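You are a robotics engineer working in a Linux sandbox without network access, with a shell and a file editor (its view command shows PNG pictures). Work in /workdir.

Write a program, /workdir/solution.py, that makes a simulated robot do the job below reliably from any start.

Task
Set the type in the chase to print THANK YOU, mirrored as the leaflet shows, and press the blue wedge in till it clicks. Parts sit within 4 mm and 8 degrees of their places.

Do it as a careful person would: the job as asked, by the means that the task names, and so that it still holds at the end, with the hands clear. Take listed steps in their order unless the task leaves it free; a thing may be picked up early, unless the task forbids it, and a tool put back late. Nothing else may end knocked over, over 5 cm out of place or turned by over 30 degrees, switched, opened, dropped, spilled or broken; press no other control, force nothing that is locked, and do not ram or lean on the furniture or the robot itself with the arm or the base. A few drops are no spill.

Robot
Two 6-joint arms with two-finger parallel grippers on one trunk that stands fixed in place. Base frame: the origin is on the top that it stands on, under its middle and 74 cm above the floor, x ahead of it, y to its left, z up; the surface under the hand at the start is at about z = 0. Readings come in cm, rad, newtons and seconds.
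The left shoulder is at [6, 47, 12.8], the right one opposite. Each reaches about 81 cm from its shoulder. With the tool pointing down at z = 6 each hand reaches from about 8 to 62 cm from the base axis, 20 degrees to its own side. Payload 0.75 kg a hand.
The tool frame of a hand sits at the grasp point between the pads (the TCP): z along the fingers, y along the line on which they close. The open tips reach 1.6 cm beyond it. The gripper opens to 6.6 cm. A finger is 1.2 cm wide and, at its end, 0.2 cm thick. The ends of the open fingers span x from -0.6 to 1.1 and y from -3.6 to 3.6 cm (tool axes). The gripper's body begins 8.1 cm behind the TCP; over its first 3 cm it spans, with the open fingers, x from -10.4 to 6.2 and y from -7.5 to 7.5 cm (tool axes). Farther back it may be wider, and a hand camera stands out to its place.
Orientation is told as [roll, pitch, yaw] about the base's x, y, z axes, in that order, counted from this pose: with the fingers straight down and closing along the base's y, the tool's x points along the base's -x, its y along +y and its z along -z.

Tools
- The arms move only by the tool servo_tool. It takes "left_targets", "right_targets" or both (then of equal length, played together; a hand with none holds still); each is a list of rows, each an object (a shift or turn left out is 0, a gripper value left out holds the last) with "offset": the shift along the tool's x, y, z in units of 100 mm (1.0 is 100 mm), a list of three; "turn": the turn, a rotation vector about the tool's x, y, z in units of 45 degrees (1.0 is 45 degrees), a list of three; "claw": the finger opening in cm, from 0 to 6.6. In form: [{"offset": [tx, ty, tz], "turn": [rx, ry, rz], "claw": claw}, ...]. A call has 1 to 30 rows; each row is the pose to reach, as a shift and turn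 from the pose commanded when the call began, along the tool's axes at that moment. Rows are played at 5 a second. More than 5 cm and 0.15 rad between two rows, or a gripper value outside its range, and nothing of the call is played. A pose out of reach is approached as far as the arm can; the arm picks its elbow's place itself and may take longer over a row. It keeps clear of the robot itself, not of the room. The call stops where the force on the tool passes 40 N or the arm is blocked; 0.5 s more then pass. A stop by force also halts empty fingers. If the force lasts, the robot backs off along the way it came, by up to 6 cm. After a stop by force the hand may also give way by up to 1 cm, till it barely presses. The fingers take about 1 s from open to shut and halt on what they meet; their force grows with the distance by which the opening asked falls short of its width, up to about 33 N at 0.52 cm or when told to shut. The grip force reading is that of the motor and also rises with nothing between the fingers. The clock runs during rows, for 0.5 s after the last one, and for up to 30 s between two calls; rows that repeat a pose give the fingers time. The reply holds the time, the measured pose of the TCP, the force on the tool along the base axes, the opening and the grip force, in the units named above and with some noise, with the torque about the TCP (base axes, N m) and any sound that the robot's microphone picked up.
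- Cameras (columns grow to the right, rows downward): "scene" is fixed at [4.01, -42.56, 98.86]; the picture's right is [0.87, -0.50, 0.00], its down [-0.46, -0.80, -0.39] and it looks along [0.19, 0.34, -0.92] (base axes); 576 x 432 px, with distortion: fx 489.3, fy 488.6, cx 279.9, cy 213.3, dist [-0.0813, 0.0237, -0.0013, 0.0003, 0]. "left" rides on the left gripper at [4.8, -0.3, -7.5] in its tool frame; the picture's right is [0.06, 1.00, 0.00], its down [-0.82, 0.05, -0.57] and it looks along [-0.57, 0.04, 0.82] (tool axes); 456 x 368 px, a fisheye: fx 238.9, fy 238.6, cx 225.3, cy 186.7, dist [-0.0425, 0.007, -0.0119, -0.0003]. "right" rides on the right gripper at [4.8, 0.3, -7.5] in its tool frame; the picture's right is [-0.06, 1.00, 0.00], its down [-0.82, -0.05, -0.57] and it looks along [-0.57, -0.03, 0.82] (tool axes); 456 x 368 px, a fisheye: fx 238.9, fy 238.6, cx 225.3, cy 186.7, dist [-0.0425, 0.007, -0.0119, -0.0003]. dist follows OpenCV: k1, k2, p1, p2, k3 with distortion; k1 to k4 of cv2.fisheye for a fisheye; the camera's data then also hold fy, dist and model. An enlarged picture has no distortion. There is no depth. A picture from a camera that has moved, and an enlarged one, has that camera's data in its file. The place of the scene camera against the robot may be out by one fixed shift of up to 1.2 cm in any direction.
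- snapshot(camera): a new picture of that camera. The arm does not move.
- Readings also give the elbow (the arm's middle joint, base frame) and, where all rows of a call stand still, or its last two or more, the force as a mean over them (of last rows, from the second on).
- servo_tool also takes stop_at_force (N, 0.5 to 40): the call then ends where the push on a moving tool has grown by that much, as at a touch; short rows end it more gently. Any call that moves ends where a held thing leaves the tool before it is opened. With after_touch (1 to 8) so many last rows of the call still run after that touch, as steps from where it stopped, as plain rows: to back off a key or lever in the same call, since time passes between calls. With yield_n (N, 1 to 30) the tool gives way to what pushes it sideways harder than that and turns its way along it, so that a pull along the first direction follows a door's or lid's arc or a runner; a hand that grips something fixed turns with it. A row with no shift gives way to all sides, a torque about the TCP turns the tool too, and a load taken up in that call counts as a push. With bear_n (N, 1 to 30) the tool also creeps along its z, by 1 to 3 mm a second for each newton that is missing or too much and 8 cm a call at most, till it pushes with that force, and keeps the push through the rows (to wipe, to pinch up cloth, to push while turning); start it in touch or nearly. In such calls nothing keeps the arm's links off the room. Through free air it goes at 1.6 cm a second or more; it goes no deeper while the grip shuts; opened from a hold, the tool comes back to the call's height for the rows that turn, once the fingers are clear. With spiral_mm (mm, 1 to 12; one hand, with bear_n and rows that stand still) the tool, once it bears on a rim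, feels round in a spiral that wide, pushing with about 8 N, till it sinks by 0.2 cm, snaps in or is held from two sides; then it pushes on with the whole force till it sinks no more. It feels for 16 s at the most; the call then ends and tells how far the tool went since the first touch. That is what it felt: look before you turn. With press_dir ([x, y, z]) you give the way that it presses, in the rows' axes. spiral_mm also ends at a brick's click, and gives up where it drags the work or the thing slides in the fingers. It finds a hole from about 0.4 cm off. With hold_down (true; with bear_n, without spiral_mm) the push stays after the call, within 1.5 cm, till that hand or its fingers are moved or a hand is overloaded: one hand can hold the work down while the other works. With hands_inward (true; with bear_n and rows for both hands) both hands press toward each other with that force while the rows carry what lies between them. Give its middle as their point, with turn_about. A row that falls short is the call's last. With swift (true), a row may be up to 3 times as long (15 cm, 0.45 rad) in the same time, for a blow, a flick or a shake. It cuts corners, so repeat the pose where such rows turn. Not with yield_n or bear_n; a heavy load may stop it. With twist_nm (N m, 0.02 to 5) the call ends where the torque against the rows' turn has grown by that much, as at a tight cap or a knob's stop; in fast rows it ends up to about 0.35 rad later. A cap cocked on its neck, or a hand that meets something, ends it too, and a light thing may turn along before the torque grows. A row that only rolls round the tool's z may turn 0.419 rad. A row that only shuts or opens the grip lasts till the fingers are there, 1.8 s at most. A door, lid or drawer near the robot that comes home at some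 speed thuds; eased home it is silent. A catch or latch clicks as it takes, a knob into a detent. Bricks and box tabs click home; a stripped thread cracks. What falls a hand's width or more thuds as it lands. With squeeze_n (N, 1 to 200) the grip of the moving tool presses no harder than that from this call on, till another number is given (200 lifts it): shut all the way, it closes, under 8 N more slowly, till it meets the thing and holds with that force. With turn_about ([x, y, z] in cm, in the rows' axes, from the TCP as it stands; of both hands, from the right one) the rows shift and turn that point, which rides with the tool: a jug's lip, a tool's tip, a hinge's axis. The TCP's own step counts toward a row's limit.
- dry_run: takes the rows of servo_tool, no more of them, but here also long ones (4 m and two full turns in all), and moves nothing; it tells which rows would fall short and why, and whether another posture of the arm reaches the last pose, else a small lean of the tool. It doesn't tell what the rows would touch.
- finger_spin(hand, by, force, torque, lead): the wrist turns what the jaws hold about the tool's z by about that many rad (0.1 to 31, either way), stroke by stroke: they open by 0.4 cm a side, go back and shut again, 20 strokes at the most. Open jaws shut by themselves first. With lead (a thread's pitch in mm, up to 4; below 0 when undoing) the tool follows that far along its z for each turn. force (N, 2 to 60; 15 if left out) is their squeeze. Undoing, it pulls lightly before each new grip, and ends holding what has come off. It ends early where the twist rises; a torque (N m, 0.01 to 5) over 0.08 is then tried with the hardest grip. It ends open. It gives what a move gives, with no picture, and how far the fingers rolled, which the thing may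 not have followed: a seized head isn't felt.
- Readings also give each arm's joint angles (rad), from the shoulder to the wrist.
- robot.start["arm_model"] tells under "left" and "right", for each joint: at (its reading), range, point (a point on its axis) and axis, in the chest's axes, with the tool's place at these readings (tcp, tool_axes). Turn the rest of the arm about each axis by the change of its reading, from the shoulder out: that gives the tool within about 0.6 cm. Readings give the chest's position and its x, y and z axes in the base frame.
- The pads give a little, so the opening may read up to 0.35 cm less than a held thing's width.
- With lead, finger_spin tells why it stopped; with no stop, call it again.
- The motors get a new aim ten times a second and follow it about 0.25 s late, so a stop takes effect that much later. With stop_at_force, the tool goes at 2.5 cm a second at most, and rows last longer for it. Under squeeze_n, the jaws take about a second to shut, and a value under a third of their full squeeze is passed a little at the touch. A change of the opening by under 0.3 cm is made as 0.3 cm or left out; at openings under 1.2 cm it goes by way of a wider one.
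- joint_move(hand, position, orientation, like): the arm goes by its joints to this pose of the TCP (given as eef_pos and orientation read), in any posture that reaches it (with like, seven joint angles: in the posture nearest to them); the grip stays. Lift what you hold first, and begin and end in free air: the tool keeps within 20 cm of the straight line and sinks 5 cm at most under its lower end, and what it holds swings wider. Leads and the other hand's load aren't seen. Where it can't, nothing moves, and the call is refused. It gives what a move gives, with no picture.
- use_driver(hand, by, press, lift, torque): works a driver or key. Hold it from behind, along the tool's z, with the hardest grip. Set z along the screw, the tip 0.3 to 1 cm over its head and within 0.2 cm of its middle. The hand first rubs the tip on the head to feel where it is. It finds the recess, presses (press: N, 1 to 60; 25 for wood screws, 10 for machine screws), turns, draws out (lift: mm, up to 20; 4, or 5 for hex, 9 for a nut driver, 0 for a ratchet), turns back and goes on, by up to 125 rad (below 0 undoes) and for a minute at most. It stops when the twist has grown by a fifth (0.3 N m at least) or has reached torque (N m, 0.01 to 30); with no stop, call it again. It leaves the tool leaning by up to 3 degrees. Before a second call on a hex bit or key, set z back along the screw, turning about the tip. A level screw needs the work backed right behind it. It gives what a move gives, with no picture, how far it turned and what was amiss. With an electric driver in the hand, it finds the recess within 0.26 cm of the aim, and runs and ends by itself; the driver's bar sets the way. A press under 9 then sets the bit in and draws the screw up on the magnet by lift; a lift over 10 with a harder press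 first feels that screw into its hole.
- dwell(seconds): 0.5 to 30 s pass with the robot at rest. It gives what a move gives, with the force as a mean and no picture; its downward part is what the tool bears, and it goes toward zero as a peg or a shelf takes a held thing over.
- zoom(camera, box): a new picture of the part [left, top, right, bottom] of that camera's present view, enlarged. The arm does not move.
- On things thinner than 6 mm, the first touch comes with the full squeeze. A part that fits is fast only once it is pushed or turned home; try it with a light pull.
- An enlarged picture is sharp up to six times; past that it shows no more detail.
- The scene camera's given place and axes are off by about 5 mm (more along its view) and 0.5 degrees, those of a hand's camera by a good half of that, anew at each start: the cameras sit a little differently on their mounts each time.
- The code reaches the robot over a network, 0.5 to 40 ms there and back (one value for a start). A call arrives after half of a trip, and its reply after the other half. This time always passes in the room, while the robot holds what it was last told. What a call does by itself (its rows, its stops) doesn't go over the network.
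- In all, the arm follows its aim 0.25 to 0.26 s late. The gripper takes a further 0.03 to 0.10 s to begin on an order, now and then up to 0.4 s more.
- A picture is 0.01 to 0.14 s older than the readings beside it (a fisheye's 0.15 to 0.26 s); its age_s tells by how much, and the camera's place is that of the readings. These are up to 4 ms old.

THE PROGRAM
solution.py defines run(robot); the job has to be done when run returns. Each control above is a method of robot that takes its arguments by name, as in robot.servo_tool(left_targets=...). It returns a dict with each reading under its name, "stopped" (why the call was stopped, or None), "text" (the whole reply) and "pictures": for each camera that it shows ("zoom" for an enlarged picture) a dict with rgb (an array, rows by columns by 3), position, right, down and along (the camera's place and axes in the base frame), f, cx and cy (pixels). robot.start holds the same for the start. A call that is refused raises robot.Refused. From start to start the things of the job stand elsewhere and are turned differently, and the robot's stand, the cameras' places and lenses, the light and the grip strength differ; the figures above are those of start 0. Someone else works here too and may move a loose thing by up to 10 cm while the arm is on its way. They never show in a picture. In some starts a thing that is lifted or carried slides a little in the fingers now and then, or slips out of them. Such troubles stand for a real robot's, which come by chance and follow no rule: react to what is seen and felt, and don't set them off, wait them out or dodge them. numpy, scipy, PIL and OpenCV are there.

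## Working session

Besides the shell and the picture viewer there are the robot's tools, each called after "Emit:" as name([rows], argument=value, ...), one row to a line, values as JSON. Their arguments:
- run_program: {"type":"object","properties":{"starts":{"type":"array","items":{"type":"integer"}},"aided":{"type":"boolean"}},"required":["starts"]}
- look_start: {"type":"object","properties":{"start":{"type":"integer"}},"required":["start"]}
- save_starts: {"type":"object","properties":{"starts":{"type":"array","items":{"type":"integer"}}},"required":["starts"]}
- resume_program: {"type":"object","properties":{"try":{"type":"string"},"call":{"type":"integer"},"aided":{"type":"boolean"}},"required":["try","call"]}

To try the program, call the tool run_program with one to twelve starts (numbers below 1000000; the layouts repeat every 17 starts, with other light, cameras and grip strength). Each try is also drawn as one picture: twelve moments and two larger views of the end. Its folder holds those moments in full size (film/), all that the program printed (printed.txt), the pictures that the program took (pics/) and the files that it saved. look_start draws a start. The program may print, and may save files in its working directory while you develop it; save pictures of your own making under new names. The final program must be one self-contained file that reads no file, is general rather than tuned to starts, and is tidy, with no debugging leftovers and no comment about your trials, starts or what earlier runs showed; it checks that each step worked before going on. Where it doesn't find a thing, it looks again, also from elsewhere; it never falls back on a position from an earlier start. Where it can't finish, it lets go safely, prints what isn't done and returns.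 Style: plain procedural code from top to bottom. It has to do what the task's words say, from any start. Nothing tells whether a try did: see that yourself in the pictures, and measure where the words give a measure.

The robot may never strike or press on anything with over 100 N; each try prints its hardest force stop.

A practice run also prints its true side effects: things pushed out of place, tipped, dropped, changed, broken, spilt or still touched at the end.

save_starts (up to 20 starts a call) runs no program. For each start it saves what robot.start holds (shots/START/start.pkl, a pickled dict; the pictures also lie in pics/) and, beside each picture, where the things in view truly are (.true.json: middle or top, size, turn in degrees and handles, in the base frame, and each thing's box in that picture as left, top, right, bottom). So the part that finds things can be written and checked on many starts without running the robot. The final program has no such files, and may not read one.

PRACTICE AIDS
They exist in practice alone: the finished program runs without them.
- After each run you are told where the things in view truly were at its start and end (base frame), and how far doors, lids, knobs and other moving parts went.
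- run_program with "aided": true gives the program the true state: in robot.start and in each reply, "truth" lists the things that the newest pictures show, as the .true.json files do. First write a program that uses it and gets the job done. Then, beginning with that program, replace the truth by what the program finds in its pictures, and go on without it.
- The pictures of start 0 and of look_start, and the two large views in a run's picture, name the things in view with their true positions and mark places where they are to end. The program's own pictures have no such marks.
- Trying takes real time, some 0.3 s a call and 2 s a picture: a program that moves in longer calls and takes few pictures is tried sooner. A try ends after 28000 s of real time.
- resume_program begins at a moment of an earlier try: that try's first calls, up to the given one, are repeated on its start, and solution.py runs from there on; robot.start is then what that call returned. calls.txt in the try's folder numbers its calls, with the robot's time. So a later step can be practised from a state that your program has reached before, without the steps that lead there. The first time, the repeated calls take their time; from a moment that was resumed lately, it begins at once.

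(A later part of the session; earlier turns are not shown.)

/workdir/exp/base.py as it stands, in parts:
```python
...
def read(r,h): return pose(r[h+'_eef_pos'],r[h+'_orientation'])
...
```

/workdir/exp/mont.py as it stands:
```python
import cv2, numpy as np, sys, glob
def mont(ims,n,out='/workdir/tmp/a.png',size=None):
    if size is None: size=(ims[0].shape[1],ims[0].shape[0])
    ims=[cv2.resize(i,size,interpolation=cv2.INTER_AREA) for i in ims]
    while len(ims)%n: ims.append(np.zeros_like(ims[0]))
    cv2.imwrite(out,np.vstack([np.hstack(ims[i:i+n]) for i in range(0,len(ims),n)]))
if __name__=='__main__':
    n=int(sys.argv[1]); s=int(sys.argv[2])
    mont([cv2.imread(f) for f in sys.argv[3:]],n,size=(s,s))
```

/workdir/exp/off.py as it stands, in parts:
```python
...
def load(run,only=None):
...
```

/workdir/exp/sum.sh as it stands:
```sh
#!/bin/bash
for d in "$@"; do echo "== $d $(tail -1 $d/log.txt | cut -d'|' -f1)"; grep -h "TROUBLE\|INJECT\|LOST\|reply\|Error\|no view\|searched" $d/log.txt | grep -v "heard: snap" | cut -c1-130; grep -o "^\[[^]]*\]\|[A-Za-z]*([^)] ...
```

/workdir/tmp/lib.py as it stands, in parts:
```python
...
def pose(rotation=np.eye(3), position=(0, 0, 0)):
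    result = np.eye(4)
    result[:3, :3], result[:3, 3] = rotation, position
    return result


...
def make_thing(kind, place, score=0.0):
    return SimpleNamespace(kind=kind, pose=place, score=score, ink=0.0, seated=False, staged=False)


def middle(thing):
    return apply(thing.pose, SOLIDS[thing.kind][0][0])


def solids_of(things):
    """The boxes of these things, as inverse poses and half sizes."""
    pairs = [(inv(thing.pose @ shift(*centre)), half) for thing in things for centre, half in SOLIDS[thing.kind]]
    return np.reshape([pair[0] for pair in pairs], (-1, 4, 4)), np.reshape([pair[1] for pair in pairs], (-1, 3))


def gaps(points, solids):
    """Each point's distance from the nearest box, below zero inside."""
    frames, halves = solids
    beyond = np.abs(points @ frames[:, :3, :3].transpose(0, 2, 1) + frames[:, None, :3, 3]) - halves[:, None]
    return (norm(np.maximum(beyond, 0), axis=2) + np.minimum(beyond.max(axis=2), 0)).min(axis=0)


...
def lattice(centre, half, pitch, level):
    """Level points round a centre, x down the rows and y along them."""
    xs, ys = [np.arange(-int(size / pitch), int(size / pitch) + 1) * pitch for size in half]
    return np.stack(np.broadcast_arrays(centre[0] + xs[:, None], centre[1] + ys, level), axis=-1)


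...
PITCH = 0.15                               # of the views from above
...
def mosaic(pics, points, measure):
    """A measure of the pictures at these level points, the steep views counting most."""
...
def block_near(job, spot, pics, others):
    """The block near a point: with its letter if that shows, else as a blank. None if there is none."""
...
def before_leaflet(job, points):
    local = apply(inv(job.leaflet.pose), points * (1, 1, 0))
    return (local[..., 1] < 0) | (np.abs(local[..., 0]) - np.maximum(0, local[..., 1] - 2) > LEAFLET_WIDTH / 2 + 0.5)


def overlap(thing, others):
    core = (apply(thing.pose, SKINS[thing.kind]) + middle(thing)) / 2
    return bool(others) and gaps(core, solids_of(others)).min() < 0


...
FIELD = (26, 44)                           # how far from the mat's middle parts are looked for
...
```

```bash
cd /workdir && exp/sum.sh runs/026_* | grep -v "searched" | awk 'NR<200' | cut -c1-120 | python3 -c "
import sys,re
last=None;n=0
for l in sys.stdin:
    k=re.sub(r'[-\d.\s]+','',l)
    if k==last: n+=1; continue
    if n: print('   x%d more'%n)
    n=0;last=k;print(l,end='')
"
```

```text
== runs/026_start45 [2006
[258|c65|p38] INJECTED DROP T [-8.33 12.77  6.49]
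[264|c68|p38] TROUBLE the part cannot be put down there
[264|c68|p38] LOST T [22.39  6.19  7.25]
[474|c121|p61] LOST L [ 45.17 -31.62   1.5 ]
[474|c121|p61] TROUBLE the part has been moved
[848|c245|p103] INJECTED DROP N [  7.63 -17.8    7.55]
[854|c248|p103] TROUBLE the part cannot be put down there
[854|c248|p103] LOST N [ 44.5  -32.11   7.18]
[1612|c500|p184] TROUBLE no way to move the heart
[1808|c568|p203] INJECTED DROP wedge [  9.8  -29.87   7.29]
[1819|c572|p203] TROUBLE the part cannot be put down there
[1819|c572|p203] LOST wedge [ 40.25 -27.05   7.81]
== runs/026_start46 [2001
[684|c203|p88] INJECTED DROP N [-7.08 20.92  6.58]
[691|c206|p88] TROUBLE the part cannot be put down there
[691|c206|p88] LOST N [32.8  -2.97  7.34]
[1064|c315|p122] INJECTED DROP K [0.43 1.28 7.35]
[1078|c321|p123] TROUBLE the K has left the fingers
[1078|c321|p123] LOST K [ 33.34 -12.98   4.2 ]
[1264|c373|p142] INJECTED DROP K [13.33  0.72  4.27]
[1269|c376|p142] TROUBLE the part cannot be put down there
[1269|c376|p142] LOST K [ 43.1  -13.1    7.15]
[1748|c543|p196] INJECTED DROP heart [ 2.33 19.64  5.83]
[1754|c546|p196] TROUBLE the part cannot be put down there
[1754|c546|p196] LOST heart [31.15 -0.33  7.05]
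== runs/026_start47 [1610
[399|c119|p53] INJECTED DROP A [ 3.31 -0.89  6.55]
[410|c125|p54] TROUBLE the A has left the fingers
[410|c125|p54] LOST A [ 33.74 -17.31   4.99]
[624|c194|p78] INJECTED DROP N [-0.71 20.68  6.06]
[628|c197|p78] TROUBLE the part cannot be put down there
[628|c197|p78] LOST N [29.89  2.38  7.04]
[1192|c385|p139] TROUBLE the part is not in the fingers
[1157|c375|p134]
bar(-0.04 -0.10 -0 e66 p94 i0 +11 r0.5) UNSEATED
== runs/026_start48 [1322
[319|c88|p44] INJECTED DROP H [11.85 -1.11  6.38]
[324|c91|p44] TROUBLE the part cannot be put down there
[324|c91|p44] LOST H [36.51  0.96  7.03]
[682|c218|p82] INJECTED DROP bar [  9.24 -11.33   6.41]
[688|c221|p82] TROUBLE the part cannot be put down there
[688|c221|p82] LOST bar [35.27 -0.84  7.1 ]
[745|c236|p88] TROUBLE no way to move the bar
   x4 more
== runs/026_start49 [655
[256|c64|p38] INJECTED DROP T [-9.16  0.95  6.17]
[262|c67|p38] TROUBLE the part cannot be put down there
[262|c67|p38] LOST T [ 21.5  -21.39   6.92]
[392|c102|p59] LOST H [ 42.11 -31.76   1.85]
== runs/026_start50 [1424
[495|c154|p62] INJECTED DROP N [3.07 2.46 6.6 ]
[499|c157|p63] TROUBLE the N has slid in the fingers
[499|c157|p63] LOST N [33.47 -4.3   7.61]
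[580|c180|p74] INJECTED DROP N [2.75 2.41 6.45]
[584|c183|p75] TROUBLE the N has slid in the fingers
[584|c183|p75] LOST N [33.62 -4.84  7.67]
[785|c249|p98] INJECTED DROP bar [-0.24  0.21  6.22]
[798|c255|p100] TROUBLE the bar has left the fingers
[798|c255|p100] LOST bar [30.12 -6.74  3.56]
```

```bash
cd /workdir && export OMP_NUM_THREADS=1 OPENBLAS_NUM_THREADS=1 && sed -n '/INJECTED/,$p' runs/026_start49/log.txt | cut -c1-420; echo; sed -n '/DROP bar/,$p' runs/026_start50/log.txt | cut -c1-330; cat exp/show.py
```

```text
[256|c64|p38] INJECTED DROP T [-9.16  0.95  6.17]
[262|c67|p38] put T at [ 21.43 -21.97] tilt 19, left 0
[262|c67|p38] TROUBLE the part cannot be put down there
[262|c67|p38] LOST T [ 21.5  -21.39   6.92]
[267|c70|p38] CHECKPOINT 0_2 call 145
[281|c74|p42] searched: [('chase', [30.0, -8.0]), ('wedge', [39.0, -14.0]), ('bar', [44.0, -22.0]), ('A', [36.0, -39.0]), ('O', [39.0, 16.0]), ('N', [17.0, 12.0]), ('heart', [19.0, -4.0]), ('Y', [20.0, -10.0]), ('K', [30.0, -33.0]), ('H', [42.0, -32.0]), ('E', [23.0, -34.0]), ('V', [23.0, 6.0]), ('heart', [37.0, -34.0]), ('U', [33.0, 8.0]), ('L', [29.0, -21.0])]
[372|c100|p57] searched: [('chase', [30.0, -8.0]), ('wedge', [39.0, -14.0]), ('bar', [44.0, -22.0]), ('A', [36.0, -39.0]), ('O', [39.0, 16.0]), ('N', [17.0, 12.0]), ('heart', [19.0, -4.0]), ('Y', [20.0, -10.0]), ('K', [30.0, -33.0]), ('H', [42.0, -32.0]), ('E', [23.0, -34.0]), ('V', [23.0, 6.0]), ('heart', [37.0, -34.0]), ('U', [33.0, 8.0]), ('L', [29.0, -21.0])]
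[392|c102|p59] LOST H [ 42.11 -31.76   1.85]
[406|c106|p63] searched: [('chase', [30.0, -8.0]), ('wedge', [39.0, -14.0]), ('bar', [44.0, -22.0]), ('A', [36.0, -39.0]), ('O', [39.0, 16.0]), ('N', [17.0, 12.0]), ('heart', [19.0, -4.0]), ('Y', [20.0, -10.0]), ('K', [30.0, -33.0]), ('E', [23.0, -34.0]), ('V', [23.0, 6.0]), ('heart', [37.0, -34.0]), ('U', [33.0, 8.0]), ('L', [29.0, -21.0]), ('H', [43.0, -35.0])]
[415|c108|p65] inspected H -> H e0.79 p0.98 i0.91 f2.0
[415|c108|p65]     est H [ 43.4  -34.45   1.94] yaw -98.2 lean 0.0 | true [ 43.43 -34.57   2.  ] 82.0 0 [0.8, 3.1] err [-0.03  0.12 -0.06]
[438|c114|p67] inspected U -> U e0.79 p0.96 i0.79 f2.0
[438|c114|p67]     est U [32.79  8.08  1.93] yaw -34.2 lean 0.0 | true [32.83  8.03  2.  ] -34.0 0 [0.8, 3.1] err [-0.04  0.05 -0.07]
[454|c118|p69] inspected K -> K e0.76 p0.99 i0.93 f2.0
[454|c118|p69]     est K [ 30.17 -33.41   1.9 ] yaw -30.6 lean 0.0 | true [ 30.13 -33.47   2.  ] -31.0 0 [0.8, 3.1] err [ 0.05  0.06 -0.1 ]
[463|c120|p71] inspected L -> L e0.79 p0.91 i0.93 f2.0
[463|c120|p71]     est L [ 29.11 -21.41   1.97] yaw -176.4 lean 0.0 | true [ 29.13 -21.47   2.  ] -176.0 0 [0.8, 3.1] err [-0.02  0.06 -0.03]
[477|c123|p73] inspected O -> O e0.63 p0.99 i0.90 f2.0
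[477|c123|p73]     est O [38.53 15.75  1.95] yaw -136.6 lean 0.0 | true [38.53 15.73  2.  ] -136.0 0 [0.8, 3.1] err [-0.    0.01 -0.05]
[489|c126|p75] inspected E -> E e0.74 p0.96 i0.91 f2.0
[489|c126|p75]     est E [ 22.95 -33.82   1.96] yaw 1.1 lean 0.0 | true [ 22.93 -33.87   2.  ] 1.0 0 [0.8, 3.1] err [ 0.03  0.05 -0.04]
[499|c129|p77] inspected A -> A e0.79 p0.99 i0.92 f2.0
[499|c129|p77]     est A [ 36.18 -39.01   1.96] yaw 127.7 lean 0.0 | true [ 36.23 -39.07   2.  ] 128.0 0 [0.8, 3.1] err [-0.04  0.05 -0.04]
[515|c134|p79] inspected N -> N e0.62 p0.96 i0.93 f2.0
[515|c134|p79]     est N [16.71 11.97  1.47] yaw 25.3 lean 25.7 | true [16.73 12.03  1.5 ] 25.0 25 [0.0, 3.1] err [-0.02 -0.07 -0.03]
[532|c139|p81] inspected Y -> Y e0.74 p0.97 i0.89 f2.0
[532|c139|p81]     est Y [19.8  -9.49  1.97] yaw -175.2 lean 0.0 | true [19.83 -9.57  2.  ] -175.0 0 [0.8, 3.1] err [-0.03  0.07 -0.03]
[540|c141|p83] inspected V -> V e0.78 p0.94 i0.93 f2.0
[540|c141|p83]     est V [22.9   5.6   1.96] yaw -85.4 lean 0.0 | true [22.93  5.53  2.  ] -86.0 0 [0.8, 3.1] err [-0.03  0.07 -0.04]
[548|c143|p85] inspected heart -> heart e0.81 p0.98 i0.95 f2.0
[548|c143|p85]     est heart [ 37.51 -33.97   1.94] yaw -169.3 lean 0.0 | true [ 37.53 -33.97   2.  ] -169.0 0 [0.8, 3.1] err [-0.01 -0.   -0.06]
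[561|c146|p87] inspected heart -> heart e0.63 p0.97 i0.95 f2.0
[561|c146|p87]     est heart [17.96 -4.12  1.96] yaw -56.6 lean 30.3 | true [17.93 -4.17  1.9 ] -60.0 28 [-0.1, 3.8] err [0.03 0.05 0.06]
[655|c171|p102] searched: [('chase', [30.0, -8.0]), ('wedge', [39.0, -14.0]), ('bar', [44.0, -22.0]), ('A', [36.0, -39.0]), ('O', [39.0, 16.0]), ('N', [17.0, 12.0]), ('heart', [18.0, -4.0]), ('Y', [20.0, -9.0]), ('K', [30.0, -33.0]), ('E', [23.0, -34.0]), ('V', [23.0, 6.0]), ('heart', [38.0, -34.0]), ('U', [33.0, 8.0]), ('L', [29.0, -21.0]), ('H', [43.0, -34.0])]

[785|c249|p98] INJECTED DROP bar [-0.24  0.21  6.22]
[789|c252|p100]    in hand SLID 0.24/0.70 e0.72 p0.92 i0.00 [-0.39  1.85 -0.18  0.17 -0.25 -0.34]
[789|c252|p100]     est bar [30.64 -6.95  6.28] yaw -89.7 lean 3.4 | true [31.05 -7.27  2.2 ] 88.0 48 [1.1, 3.4] err [-0.41  0.32  4.08]
[798|c255|p100] TROUBLE the bar has left the fingers
[798|c255|p100] LOST bar [30.12 -6.74  3.56]
[803|c258|p100] CHECKPOINT 5_2 call 457
[831|c265|p104] searched: [('chase', [31.0, -7.0]), ('wedge', [42.0, -14.0]), ('O', [35.0, 24.0]), ('heart', [38.0, -38.0]), ('Y', [20.0, 19.0]), ('heart', [42.0, 16.0]), ('E', [24.0, -33.0]), ('V', [24.0, 6.0]), ('U', [36.0, 10.0]), ('L', [30.0, -21.0]), ('bar', [32.0, -7.0])]
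[840|c267|p106] LOST bar [32.26 -6.95  1.89]
[872|c276|p110] searched: [('chase', [31.0, -7.0]), ('wedge', [42.0, -14.0]), ('O', [35.0, 24.0]), ('heart', [38.0, -38.0]), ('Y', [20.0, 19.0]), ('heart', [42.0, 16.0]), ('E', [24.0, -33.0]), ('V', [24.0, 6.0]), ('U', [36.0, 10.0]), ('L', [30.0, -21.0]), ('bar', [32.0, -7.0])]
[881|c278|p112] LOST bar [32.23 -7.03  1.88]
[913|c287|p116] searched: [('chase', [31.0, -7.0]), ('wedge', [42.0, -14.0]), ('O', [35.0, 24.0]), ('heart', [38.0, -38.0]), ('Y', [20.0, 19.0]), ('heart', [42.0, 16.0]), ('E', [24.0, -33.0]), ('V', [24.0, 6.0]), ('U', [36.0, 10.0]), ('L', [30.0, -21.0]), ('bar', [32.0, -7.0])]
[923|c289|p118] LOST bar [32.24 -6.95  1.88]
[955|c298|p122] searched: [('chase', [31.0, -7.0]), ('wedge', [42.0, -14.0]), ('O', [35.0, 24.0]), ('heart', [38.0, -38.0]), ('Y', [20.0, 19.0]), ('heart', [42.0, 16.0]), ('E', [24.0, -33.0]), ('V', [24.0, 6.0]), ('U', [36.0, 10.0]), ('L', [30.0, -21.0]), ('bar', [32.0, -7.0])]
[964|c300|p124] LOST bar [32.25 -6.94  1.84]
[997|c309|p128] searched: [('chase', [31.0, -7.0]), ('wedge', [42.0, -14.0]), ('O', [35.0, 24.0]), ('heart', [38.0, -38.0]), ('Y', [20.0, 19.0]), ('heart', [42.0, 16.0]), ('E', [24.0, -33.0]), ('V', [24.0, 6.0]), ('U', [36.0, 10.0]), ('L', [30.0, -21.0]), ('bar', [32.0, -7.0])]
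[1006|c311|p130] LOST bar [32.24 -6.99  1.88]
[1038|c320|p134] searched: [('chase', [31.0, -7.0]), ('wedge', [42.0, -14.0]), ('O', [35.0, 24.0]), ('heart', [38.0, -38.0]), ('Y', [20.0, 19.0]), ('heart', [42.0, 16.0]), ('E', [24.0, -33.0]), ('V', [24.0, 6.0]), ('U', [36.0, 10.0]), ('L', [30.0, -21.0]), ('bar', [32.0, -7.0])]
[1048|c322|p136] LOST bar [32.24 -7.    1.86]
[1080|c331|p140] searched: [('chase', [31.0, -7.0]), ('wedge', [42.0, -14.0]), ('O', [35.0, 24.0]), ('heart', [38.0, -38.0]), ('Y', [20.0, 19.0]), ('heart', [42.0, 16.0]), ('E', [24.0, -33.0]), ('V', [24.0, 6.0]), ('U', [36.0, 10.0]), ('L', [30.0, -21.0]), ('bar', [32.0, -7.0])]
[1090|c333|p142] LOST bar [32.23 -6.99  1.88]
[1122|c342|p146] searched: [('chase', [31.0, -7.0]), ('wedge', [42.0, -14.0]), ('O', [35.0, 24.0]), ('heart', [38.0, -38.0]), ('Y', [20.0, 19.0]), ('heart', [42.0, 16.0]), ('E', [24.0, -33.0]), ('V', [24.0, 6.0]), ('U', [36.0, 10.0]), ('L', [30.0, -21.0]), ('bar', [32.0, -7.0])]
[1132|c344|p148] LOST bar [32.22 -6.94  1.76]
[1164|c353|p152] searched: [('chase', [31.0, -7.0]), ('wedge', [42.0, -14.0]), ('O', [35.0, 24.0]), ('heart', [38.0, -38.0]), ('Y', [20.0, 19.0]), ('heart', [42.0, 16.0]), ('E', [24.0, -33.0]), ('V', [24.0, 6.0]), ('U', [36.0, 10.0]), ('L', [30.0, -21.0]), ('bar', [32.0, -7.0])]
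[1173|c355|p154] LOST bar [32.23 -6.96  1.85]
[1206|c364|p158] searched: [('chase', [31.0, -7.0]), ('wedge', [42.0, -14.0]), ('O', [35.0, 24.0]), ('heart', [38.0, -38.0]), ('Y', [20.0, 19.0]), ('heart', [42.0, 16.0]), ('E', [24.0, -33.0]), ('V', [24.0, 6.0]), ('U', [36.0, 10.0]), ('L', [30.0, -21.0]), ('bar', [32.0, -7.0])]
[1215|c366|p160] LOST bar [32.23 -6.97  1.85]
[1248|c375|p164] searched: [('chase', [31.0, -7.0]), ('wedge', [42.0, -14.0]), ('O', [35.0, 24.0]), ('heart', [38.0, -38.0]), ('Y', [20.0, 19.0]), ('heart', [42.0, 16.0]), ('E', [24.0, -33.0]), ('V', [24.0, 6.0]), ('U', [36.0, 10.0]), ('L', [30.0, -21.0]), ('bar', [32.0, -7.0])]
[1257|c377|p166] LOST bar [32.22 -6.96  1.8 ]
[1289|c386|p170] searched: [('chase', [31.0, -7.0]), ('wedge', [42.0, -14.0]), ('O', [35.0, 24.0]), ('heart', [38.0, -38.0]), ('Y', [20.0, 19.0]), ('heart', [42.0, 16.0]), ('E', [24.0, -33.0]), ('V', [24.0, 6.0]), ('U', [36.0, 10.0]), ('L', [30.0, -21.0]), ('bar', [32.0, -7.0])]
[1299|c388|p172] LOST bar [32.24 -7.03  1.82]
[1331|c397|p176] searched: [('chase', [31.0, -7.0]), ('wedge', [42.0, -14.0]), ('O', [35.0, 24.0]), ('heart', [38.0, -38.0]), ('Y', [20.0, 19.0]), ('heart', [42.0, 16.0]), ('E', [24.0, -33.0]), ('V', [24.0, 6.0]), ('U', [36.0, 10.0]), ('L', [30.0, -21.0]), ('bar', [32.0, -7.0])]
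[1340|c399|p178] LOST bar [32.23 -7.07  1.77]
[1372|c408|p182] searched: [('chase', [31.0, -7.0]), ('wedge', [42.0, -14.0]), ('O', [35.0, 24.0]), ('heart', [38.0, -38.0]), ('Y', [20.0, 19.0]), ('heart', [42.0, 16.0]), ('E', [24.0, -33.0]), ('V', [24.0, 6.0]), ('U', [36.0, 10.0]), ('L', [30.0, -21.0]), ('bar', [32.0, -7.0])]
[1382|c410|p184] LOST bar [32.23 -6.94  1.82]
[1414|c419|p188] searched: [('chase', [31.0, -7.0]), ('wedge', [42.0, -14.0]), ('O', [35.0, 24.0]), ('heart', [38.0, -38.0]), ('Y', [20.0, 19.0]), ('heart', [42.0, 16.0]), ('E', [24.0, -33.0]), ('V', [24.0, 6.0]), ('U', [36.0, 10.0]), ('L', [30.0, -21.0]), ('bar', [32.0, -7.0])]
[1424|c421|p190] LOST bar [32.25 -6.96  1.81]
exec(open('/workdir/exp/off.py').read())
L,job,pics=load(sys.argv[1],[int(a) for a in sys.argv[2:]])
ims=[]
for a in sys.argv[2:]:
    p=pics[int(a)-1]
    th=[make_thing(k,q) for k,q,s in p.info['things'] if not (p.info['held'] and k==p.info['held'][0])] if os.environ.get('D') else []
    im=draw(p,th); s=420/im.shape[1]
    ims.append(label(cv2.resize(im,None,fx=s,fy=s,interpolation=cv2.INTER_AREA),a))
H=max(i.shape[0] for i in ims)
ims=[cv2.copyMakeBorder(i,0,H-i.shape[0],0,420-i.shape[1],0) for i in ims]
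while len(ims)%3 and len(ims)>3: ims.append(ims[0]*0)
cv2.imwrite('tmp/a.png',np.vstack([np.hstack(ims[i:i+3]) for i in range(0,len(ims),3)]))
```

```bash
cd /workdir && export OMP_NUM_THREADS=1 OPENBLAS_NUM_THREADS=1 && D=1 python3 exp/show.py 026_start49 80 81 86 87 41 42 && cp tmp/a.png tmp/b.png && D=1 python3 exp/show.py 026_start50 99 100 104 105 106 112
```

```text
(no output)
```

View /workdir/tmp/b.png

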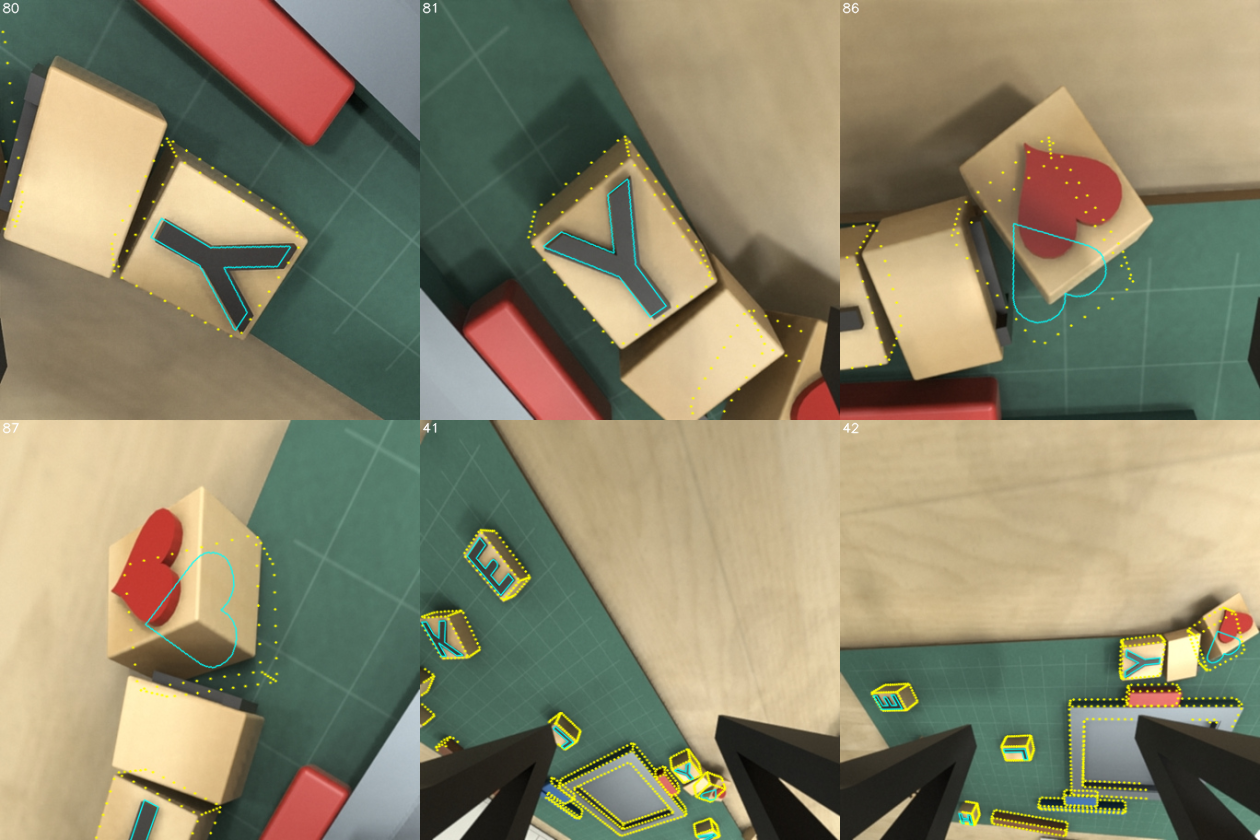

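View /workdir/tmp/a.png

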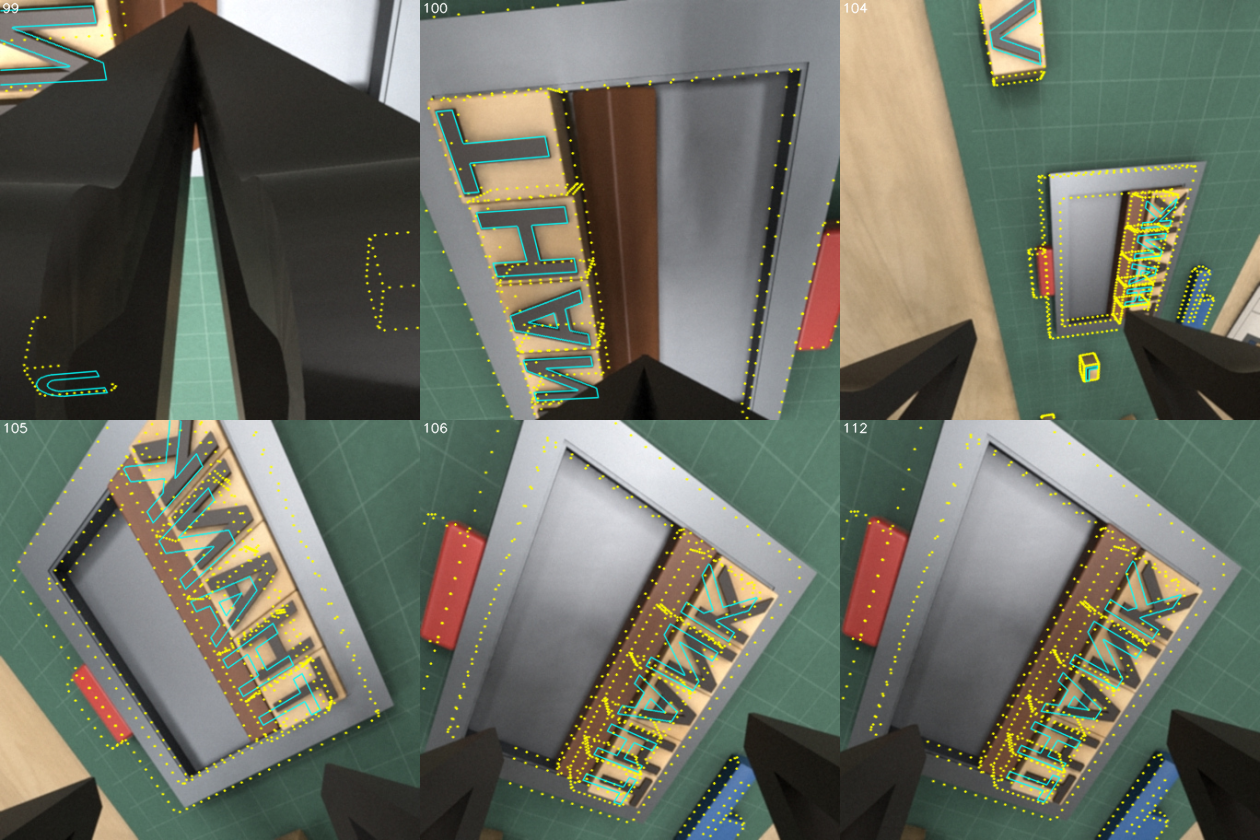

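```bash
cd /workdir && export OMP_NUM_THREADS=1 OPENBLAS_NUM_THREADS=1 && sed -n '/INJECTED DROP T/,/CHECKPOINT 1_0/p' runs/026_start45/log.txt | grep -v "led to" | cut -c1-400 | head -40; echo; grep -B8 -A3 "no way" runs/026_start45/log.txt | cut -c1-200; echo; sed -n '/UNSEATED/,/TROUBLE/p' runs/026_start47/log.txt | cut -c1-200; echo; sed -n '/DROP bar/,/pick bar/p' runs/026_start48/log.txt | cut -c1-200 | grep -v CHECKP | sed -n '5,9p;$p'
```

```text
[258|c65|p38] INJECTED DROP T [-8.33 12.77  6.49]
[264|c68|p38] put T at [22.4   6.32] tilt 0, left 0
[264|c68|p38] TROUBLE the part cannot be put down there
[264|c68|p38] LOST T [22.39  6.19  7.25]
[267|c70|p38] CHECKPOINT 0_2 call 145
[286|c75|p42] searched: [('chase', [31.0, -3.0]), ('wedge', [43.0, -6.0]), ('bar', [37.0, -23.0]), ('N', [19.0, -5.0]), ('K', [30.0, -33.0]), ('O', [37.0, 17.0]), ('U', [36.0, 28.0]), ('heart', [20.0, -30.0]), ('Y', [20.0, 29.0]), ('A', [21.0, -19.0]), ('H', [33.0, -27.0]), ('E', [24.0, -29.0]), ('V', [24.0, 11.0]), ('L', [30.0, -16.0]), ('heart', [27.0, 26.0]), ('blank', [17.0, 11.0])]
[315|c81|p46] inspected blank -> blank e0.57 p0.88 i0.00 f0.0
[315|c81|p46]     est blank [17.34 11.18  1.24] yaw -91.9 lean 90.0
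[327|c83|p48] inspected O -> O e0.67 p0.98 i0.87 f2.0
[327|c83|p48]     est O [36.91 17.14  1.94] yaw 174.8 lean 0.0 | true [36.9  17.22  2.  ] -5.0 0 [0.8, 3.1] err [ 0.01 -0.08 -0.06]
[333|c84|p49] pick blank left tilt 17 w2.3 e0.61 p0.96 i0.00 [-0.06  0.04  0.03]
[339|c87|p49]    closed 2.09 miss [ 0.09  0.02  0.09 -0.06 -0.07  0.09]
[348|c90|p49] put blank at [ 23.46 -12.68] tilt 17, left 0
[356|c94|p49] CHECKPOINT 0_3 call 192
[395|c103|p53] inspected blank -> blank e0.61 p0.96 i0.00 f0.0
[395|c103|p53]     est blank [ 22.5  -12.57   1.99] yaw -179.1 lean 90.0
[403|c104|p54] pick blank right tilt 45 w3.0 e0.56 p0.98 i0.00 [0.21 0.07 0.  ]
[409|c107|p54]    closed 2.89 miss [ 0.03 -0.05 -0.09  0.    0.04  0.04]
[421|c110|p54] put blank at [ 44.4  -31.68] tilt 29, left 16
[429|c114|p54] CHECKPOINT 0_4 call 223
[466|c120|p60] inspected blank -> L e0.42 p0.88 i0.64 f1.0
[466|c120|p60]     est L [ 45.26 -31.63   1.51] yaw -2.1 lean 83.7 | true [ 30.1  -16.18   2.  ] -176.0 0 [0.8, 3.1] err [ 15.16 -15.45  -0.49]
[474|c121|p61] pick L right tilt 31 w3.0 e0.28 p0.83 i0.60 [ 0.09 -0.12 -0.  ]
[474|c121|p61] LOST L [ 45.17 -31.62   1.5 ]
[474|c121|p61] TROUBLE the part has been moved
[474|c121|p61] CHECKPOINT 0_6 call 244
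[488|c125|p65] searched: [('chase', [31.0, -3.0]), ('wedge', [43.0, -6.0]), ('bar', [37.0, -23.0]), ('N', [19.0, -5.0]), ('K', [30.0, -33.0]), ('O', [37.0, 17.0]), ('U', [36.0, 28.0]), ('heart', [20.0, -30.0]), ('Y', [20.0, 29.0]), ('A', [21.0, -19.0]), ('H', [33.0, -27.0]), ('E', [24.0, -29.0]), ('V', [24.0, 11.0]), ('L', [30.0, -16.0]), ('heart', [27.0, 26.0]), ('L', [45.0, -32.0])]
[514|c130|p69] inspected L -> blank e0.77 p0.95 i0.00 f0.0
[514|c130|p69]     est blank [ 45.11 -31.68   1.93] yaw 176.6 lean 90.0
[524|c132|p70] pick blank right tilt 0 w2.3 e0.85 p1.00 i0.00 [-0.01  0.04  0.  ]
[531|c135|p70]    closed 2.22 miss [-0.16 -0.04  0.21 -0.03 -0.01 -0.08]
[542|c138|p70] put blank at [ 45.46 -31.68] tilt 0, left 0
[550|c142|p70] CHECKPOINT 0_7 call 284
[574|c147|p74] inspected blank -> blank e0.74 p0.93 i0.00 f0.0
[574|c147|p74]     est blank [ 44.32 -31.63   1.91] yaw -179.9 lean 90.0
[580|c148|p75] pick blank right tilt 45 w2.3 e0.73 p0.97 i0.00 [ 0.05 -0.03 -0.08]
[587|c151|p75]    closed 2.22 miss [-0.11  0.32 -0.18  0.04  0.   -0.05]
[595|c154|p75] put blank at [ 44.4  -32.74] tilt 28, left 16
[603|c158|p75] CHECKPOINT 0_8 call 311
[612|c160|p77] inspected blank -> T e0.75 p0.93 i0.83 f1.0

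[1570|c486|p179]    led to [ 0.08 -0.06  0.41] now [ 0.08 -0.    0.48] [0.22 0.33 0.1 ] F [0.5 5.2 5.1]
[1583|c491|p181] review chase e0.68 [ 0.13 -0.04  0.    0.  ]
[1583|c491|p181]     T(0.00 -0.06 0 e68 p92 i88 +0 r0.1) H(0.02 -0.04 -1 e60 p95 i89 +1 r0.2) A(-0.03 -0.04 0 e65 p91 i92 +1 r0.2) N(0.02 -0.03 0 e64 p92 i91 +8 r0.2) K(0.01 -0.02 -1 e56 p90 i89 +6 r0
[1583|c491|p181] CHECKPOINT 10_0 call 861
[1600|c495|p183] inspected heart -> heart e0.80 p0.99 i0.93 f2.0
[1600|c495|p183]     est heart [26.69 26.29  1.97] yaw -137.6 lean 0.0 | true [26.7  26.32  2.  ] -137.0 0 [0.8, 3.1] err [-0.01 -0.03 -0.03]
[1604|c496|p184] pick heart left tilt 17 w3.0 e0.76 p0.93 i0.95 [ 0.08 -0.03  0.03]
[1610|c499|p184]    closed 2.89 miss [ 0.18 -0.06  0.16  0.13 -0.01 -0.01]
[1612|c500|p184] TROUBLE no way to move the heart
[1620|c504|p184] CHECKPOINT 10_2 call 880
[1630|c507|p186] inspected heart -> heart e0.80 p0.97 i0.94 f2.0
[1630|c507|p186]     est heart [26.81 26.43  1.91] yaw -137.3 lean 0.0 | true [26.8  26.52  2.  ] -137.0 0 [0.8, 3.1] err [ 0.01 -0.09 -0.09]

[1157|c375|p134]     T(0.00 -0.08 1 e68 p98 i90 +1 r-0.0) H(0.02 -0.07 0 e64 p98 i91 +3 r0.1) A(-0.05 -0.09 -0 e62 p98 i94 +-1 r0.1) N(-0.01 -0.09 0 e61 p99 i89 +1 r0.1) K(-0.06 -0.09 0 e60 p97 i88 +7
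[1165|c377|p136] review chase e0.72 [ 0.1   0.02 -0.02  0.  ]
[1165|c377|p136]     bar(-0.03 -0.02 0 e69 p91 i0 +2 r0.1)
[1165|c377|p136] CHECKPOINT 8_0 call 652
[1182|c381|p138] inspected O -> O e0.65 p0.98 i0.90 f2.0
[1182|c381|p138]     est O [35.82  8.41  1.94] yaw -43.8 lean 0.0 | true [35.8   8.42  2.  ] 135.0 0 [0.8, 3.1] err [ 0.02 -0.01 -0.06]
[1186|c382|p139] pick O left tilt 0 w3.0 e0.69 p1.00 i0.92 [ 0.05 -0.01  0.04]
[1192|c385|p139]    closed 2.88 miss [ 0.11 -0.11  0.11  0.06 -0.03 -0.03]
[1192|c385|p139] TROUBLE the part is not in the fingers

[730|c233|p86] searched: [('chase', [25.0, 2.0]), ('wedge', [37.0, -11.0]), ('heart', [14.0, -7.0]), ('O', [19.0, 33.0]), ('heart', [30.0, 36.0]), ('E', [18.0, -24.0]), ('Y', [20.0, 27.0]), ('V', [18.
[745|c236|p88] inspected bar -> bar e0.71 p0.85 i0.00 f0.0
[745|c236|p88]     est bar [ 34.55 -10.78   1.6 ] yaw 64.9 lean 0.0 | true [ 34.5 -10.8   1.6] -115.0 0 [0.8, 2.4] err [ 0.06  0.02 -0.  ]
[745|c236|p88] TROUBLE no way to move the bar
[753|c238|p90] inspected bar -> bar e0.71 p0.85 i0.00 f0.0
[805|c250|p99] pick bar right tilt 17 w1.6 e0.81 p0.93 i0.00 [ 0.07 -0.04  0.  ]
```

```bash
cd /workdir && export OMP_NUM_THREADS=1 OPENBLAS_NUM_THREADS=1 && cat > exp/w3.py <<'E'
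exec(open('/workdir/exp/off.py').read())
for rng in (range(88,103),range(43,58),range(39,43)):
    L,job,pics=load('026_start49',list(rng)); pics=[p for p in pics if p]
    job.things=[make_thing(k,q) for k,q,s in pics[-1].info['things']]
    points = lattice(job.mat.pose[:2,3], FIELD, PITCH, 2.3)
    p0 = mosaic(pics, points, blockiness) * before_leaflet(job, points)
    parts = [thing for thing in job.things if thing.kind != "chase"]
    for margin in (0.7,0.3):
        promise=p0.copy()
        for thing in parts:
            level = points.reshape(-1, 3) * (1, 1, 0) + Z * middle(thing)[2]
            promise[gaps(level, solids_of([thing])).reshape(points.shape[:2]) < margin]=0
        out=[]
        for _ in range(45):
            smooth = cv2.GaussianBlur(promise, (0, 0), 0.9 / PITCH)
            if smooth.max() < 0.04: break
            spot = points[np.unravel_index(smooth.argmax(), smooth.shape)]
            promise[norm(points - spot, axis=2) < 1.7] = 0
            t0=time.time(); thing = block_near(job, spot, pics, job.things) if len(out)<14 else None
            out.append('%s %.3f %s'%(np.round(spot[:2],1),smooth.max(),thing and (thing.kind,np.round(middle(thing),1).tolist(),'OV' if overlap(thing,parts) else 'NEW e%.2f p%.2f'%(thing.edge,thing.paint))))
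        print(margin,len(out)); print('   '+'\n   '.join(o for o in out if 'NEW' in o or out.index(o)<3))
E
python3 exp/w3.py
```

```text
0.7 12
   [19.8 -6.5] 0.089 ('blank', [19.6, -6.7, 2.0], 'NEW e0.79 p0.94')
   [ 34.5 -41.7] 0.069 ('A', [36.2, -39.1, 1.8], 'OV')
   [16.1  8.8] 0.062 ('N', [16.8, 12.1, 1.1], 'OV')
   [17.  -7.2] 0.055 ('L', [17.1, -6.8, 1.6], 'NEW e0.45 p0.96')
0.3 17
   [19.1 -6.6] 0.118 ('heart', [17.9, -4.4, 2.0], 'OV')
   [ 35.1 -41.6] 0.088 ('A', [36.2, -39.1, 1.8], 'OV')
   [16.1  9.3] 0.080 None
   [16.4 -6.5] 0.059 ('L', [17.1, -6.8, 1.6], 'NEW e0.45 p0.96')
   [21.3 -6. ] 0.047 ('blank', [19.6, -6.7, 2.0], 'NEW e0.79 p0.94')
0.7 14
   [ 34.2 -41.6] 0.082 ('A', [36.1, -39.0, 1.5], 'OV')
   [16.8  8.8] 0.079 ('L', [16.2, 11.7, 1.5], 'OV')
   [17.  -6.8] 0.079 ('Y', [19.5, -8.0, 2.1], 'OV')
   [20.3 -6.6] 0.058 ('L', [19.6, -6.8, 2.2], 'NEW e0.79 p0.85')
0.3 17
   [17.9 -6.9] 0.110 ('Y', [19.8, -9.5, 1.9], 'OV')
   [16.7  9.3] 0.099 ('L', [16.2, 11.6, 1.5], 'OV')
   [ 34.7 -41.4] 0.097 ('L', [35.0, -40.5, 1.5], 'OV')
   [20.6 -6.6] 0.068 ('L', [19.6, -6.8, 2.2], 'NEW e0.78 p0.85')
0.7 2
   [16.8 -6.6] 0.076 ('T', [19.8, -9.5, 2.0], 'OV')
   [20.4 -6.6] 0.073 ('Y', [19.9, -9.5, 1.9], 'OV')
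0.3 3
   [19.5 -6.9] 0.108 ('Y', [19.9, -9.5, 1.9], 'OV')
   [16.7 -6. ] 0.092 ('heart', [18.0, -4.1, 1.8], 'OV')
   [ 18.6 -11.9] 0.052 ('Y', [19.9, -9.5, 1.9], 'OV')
```

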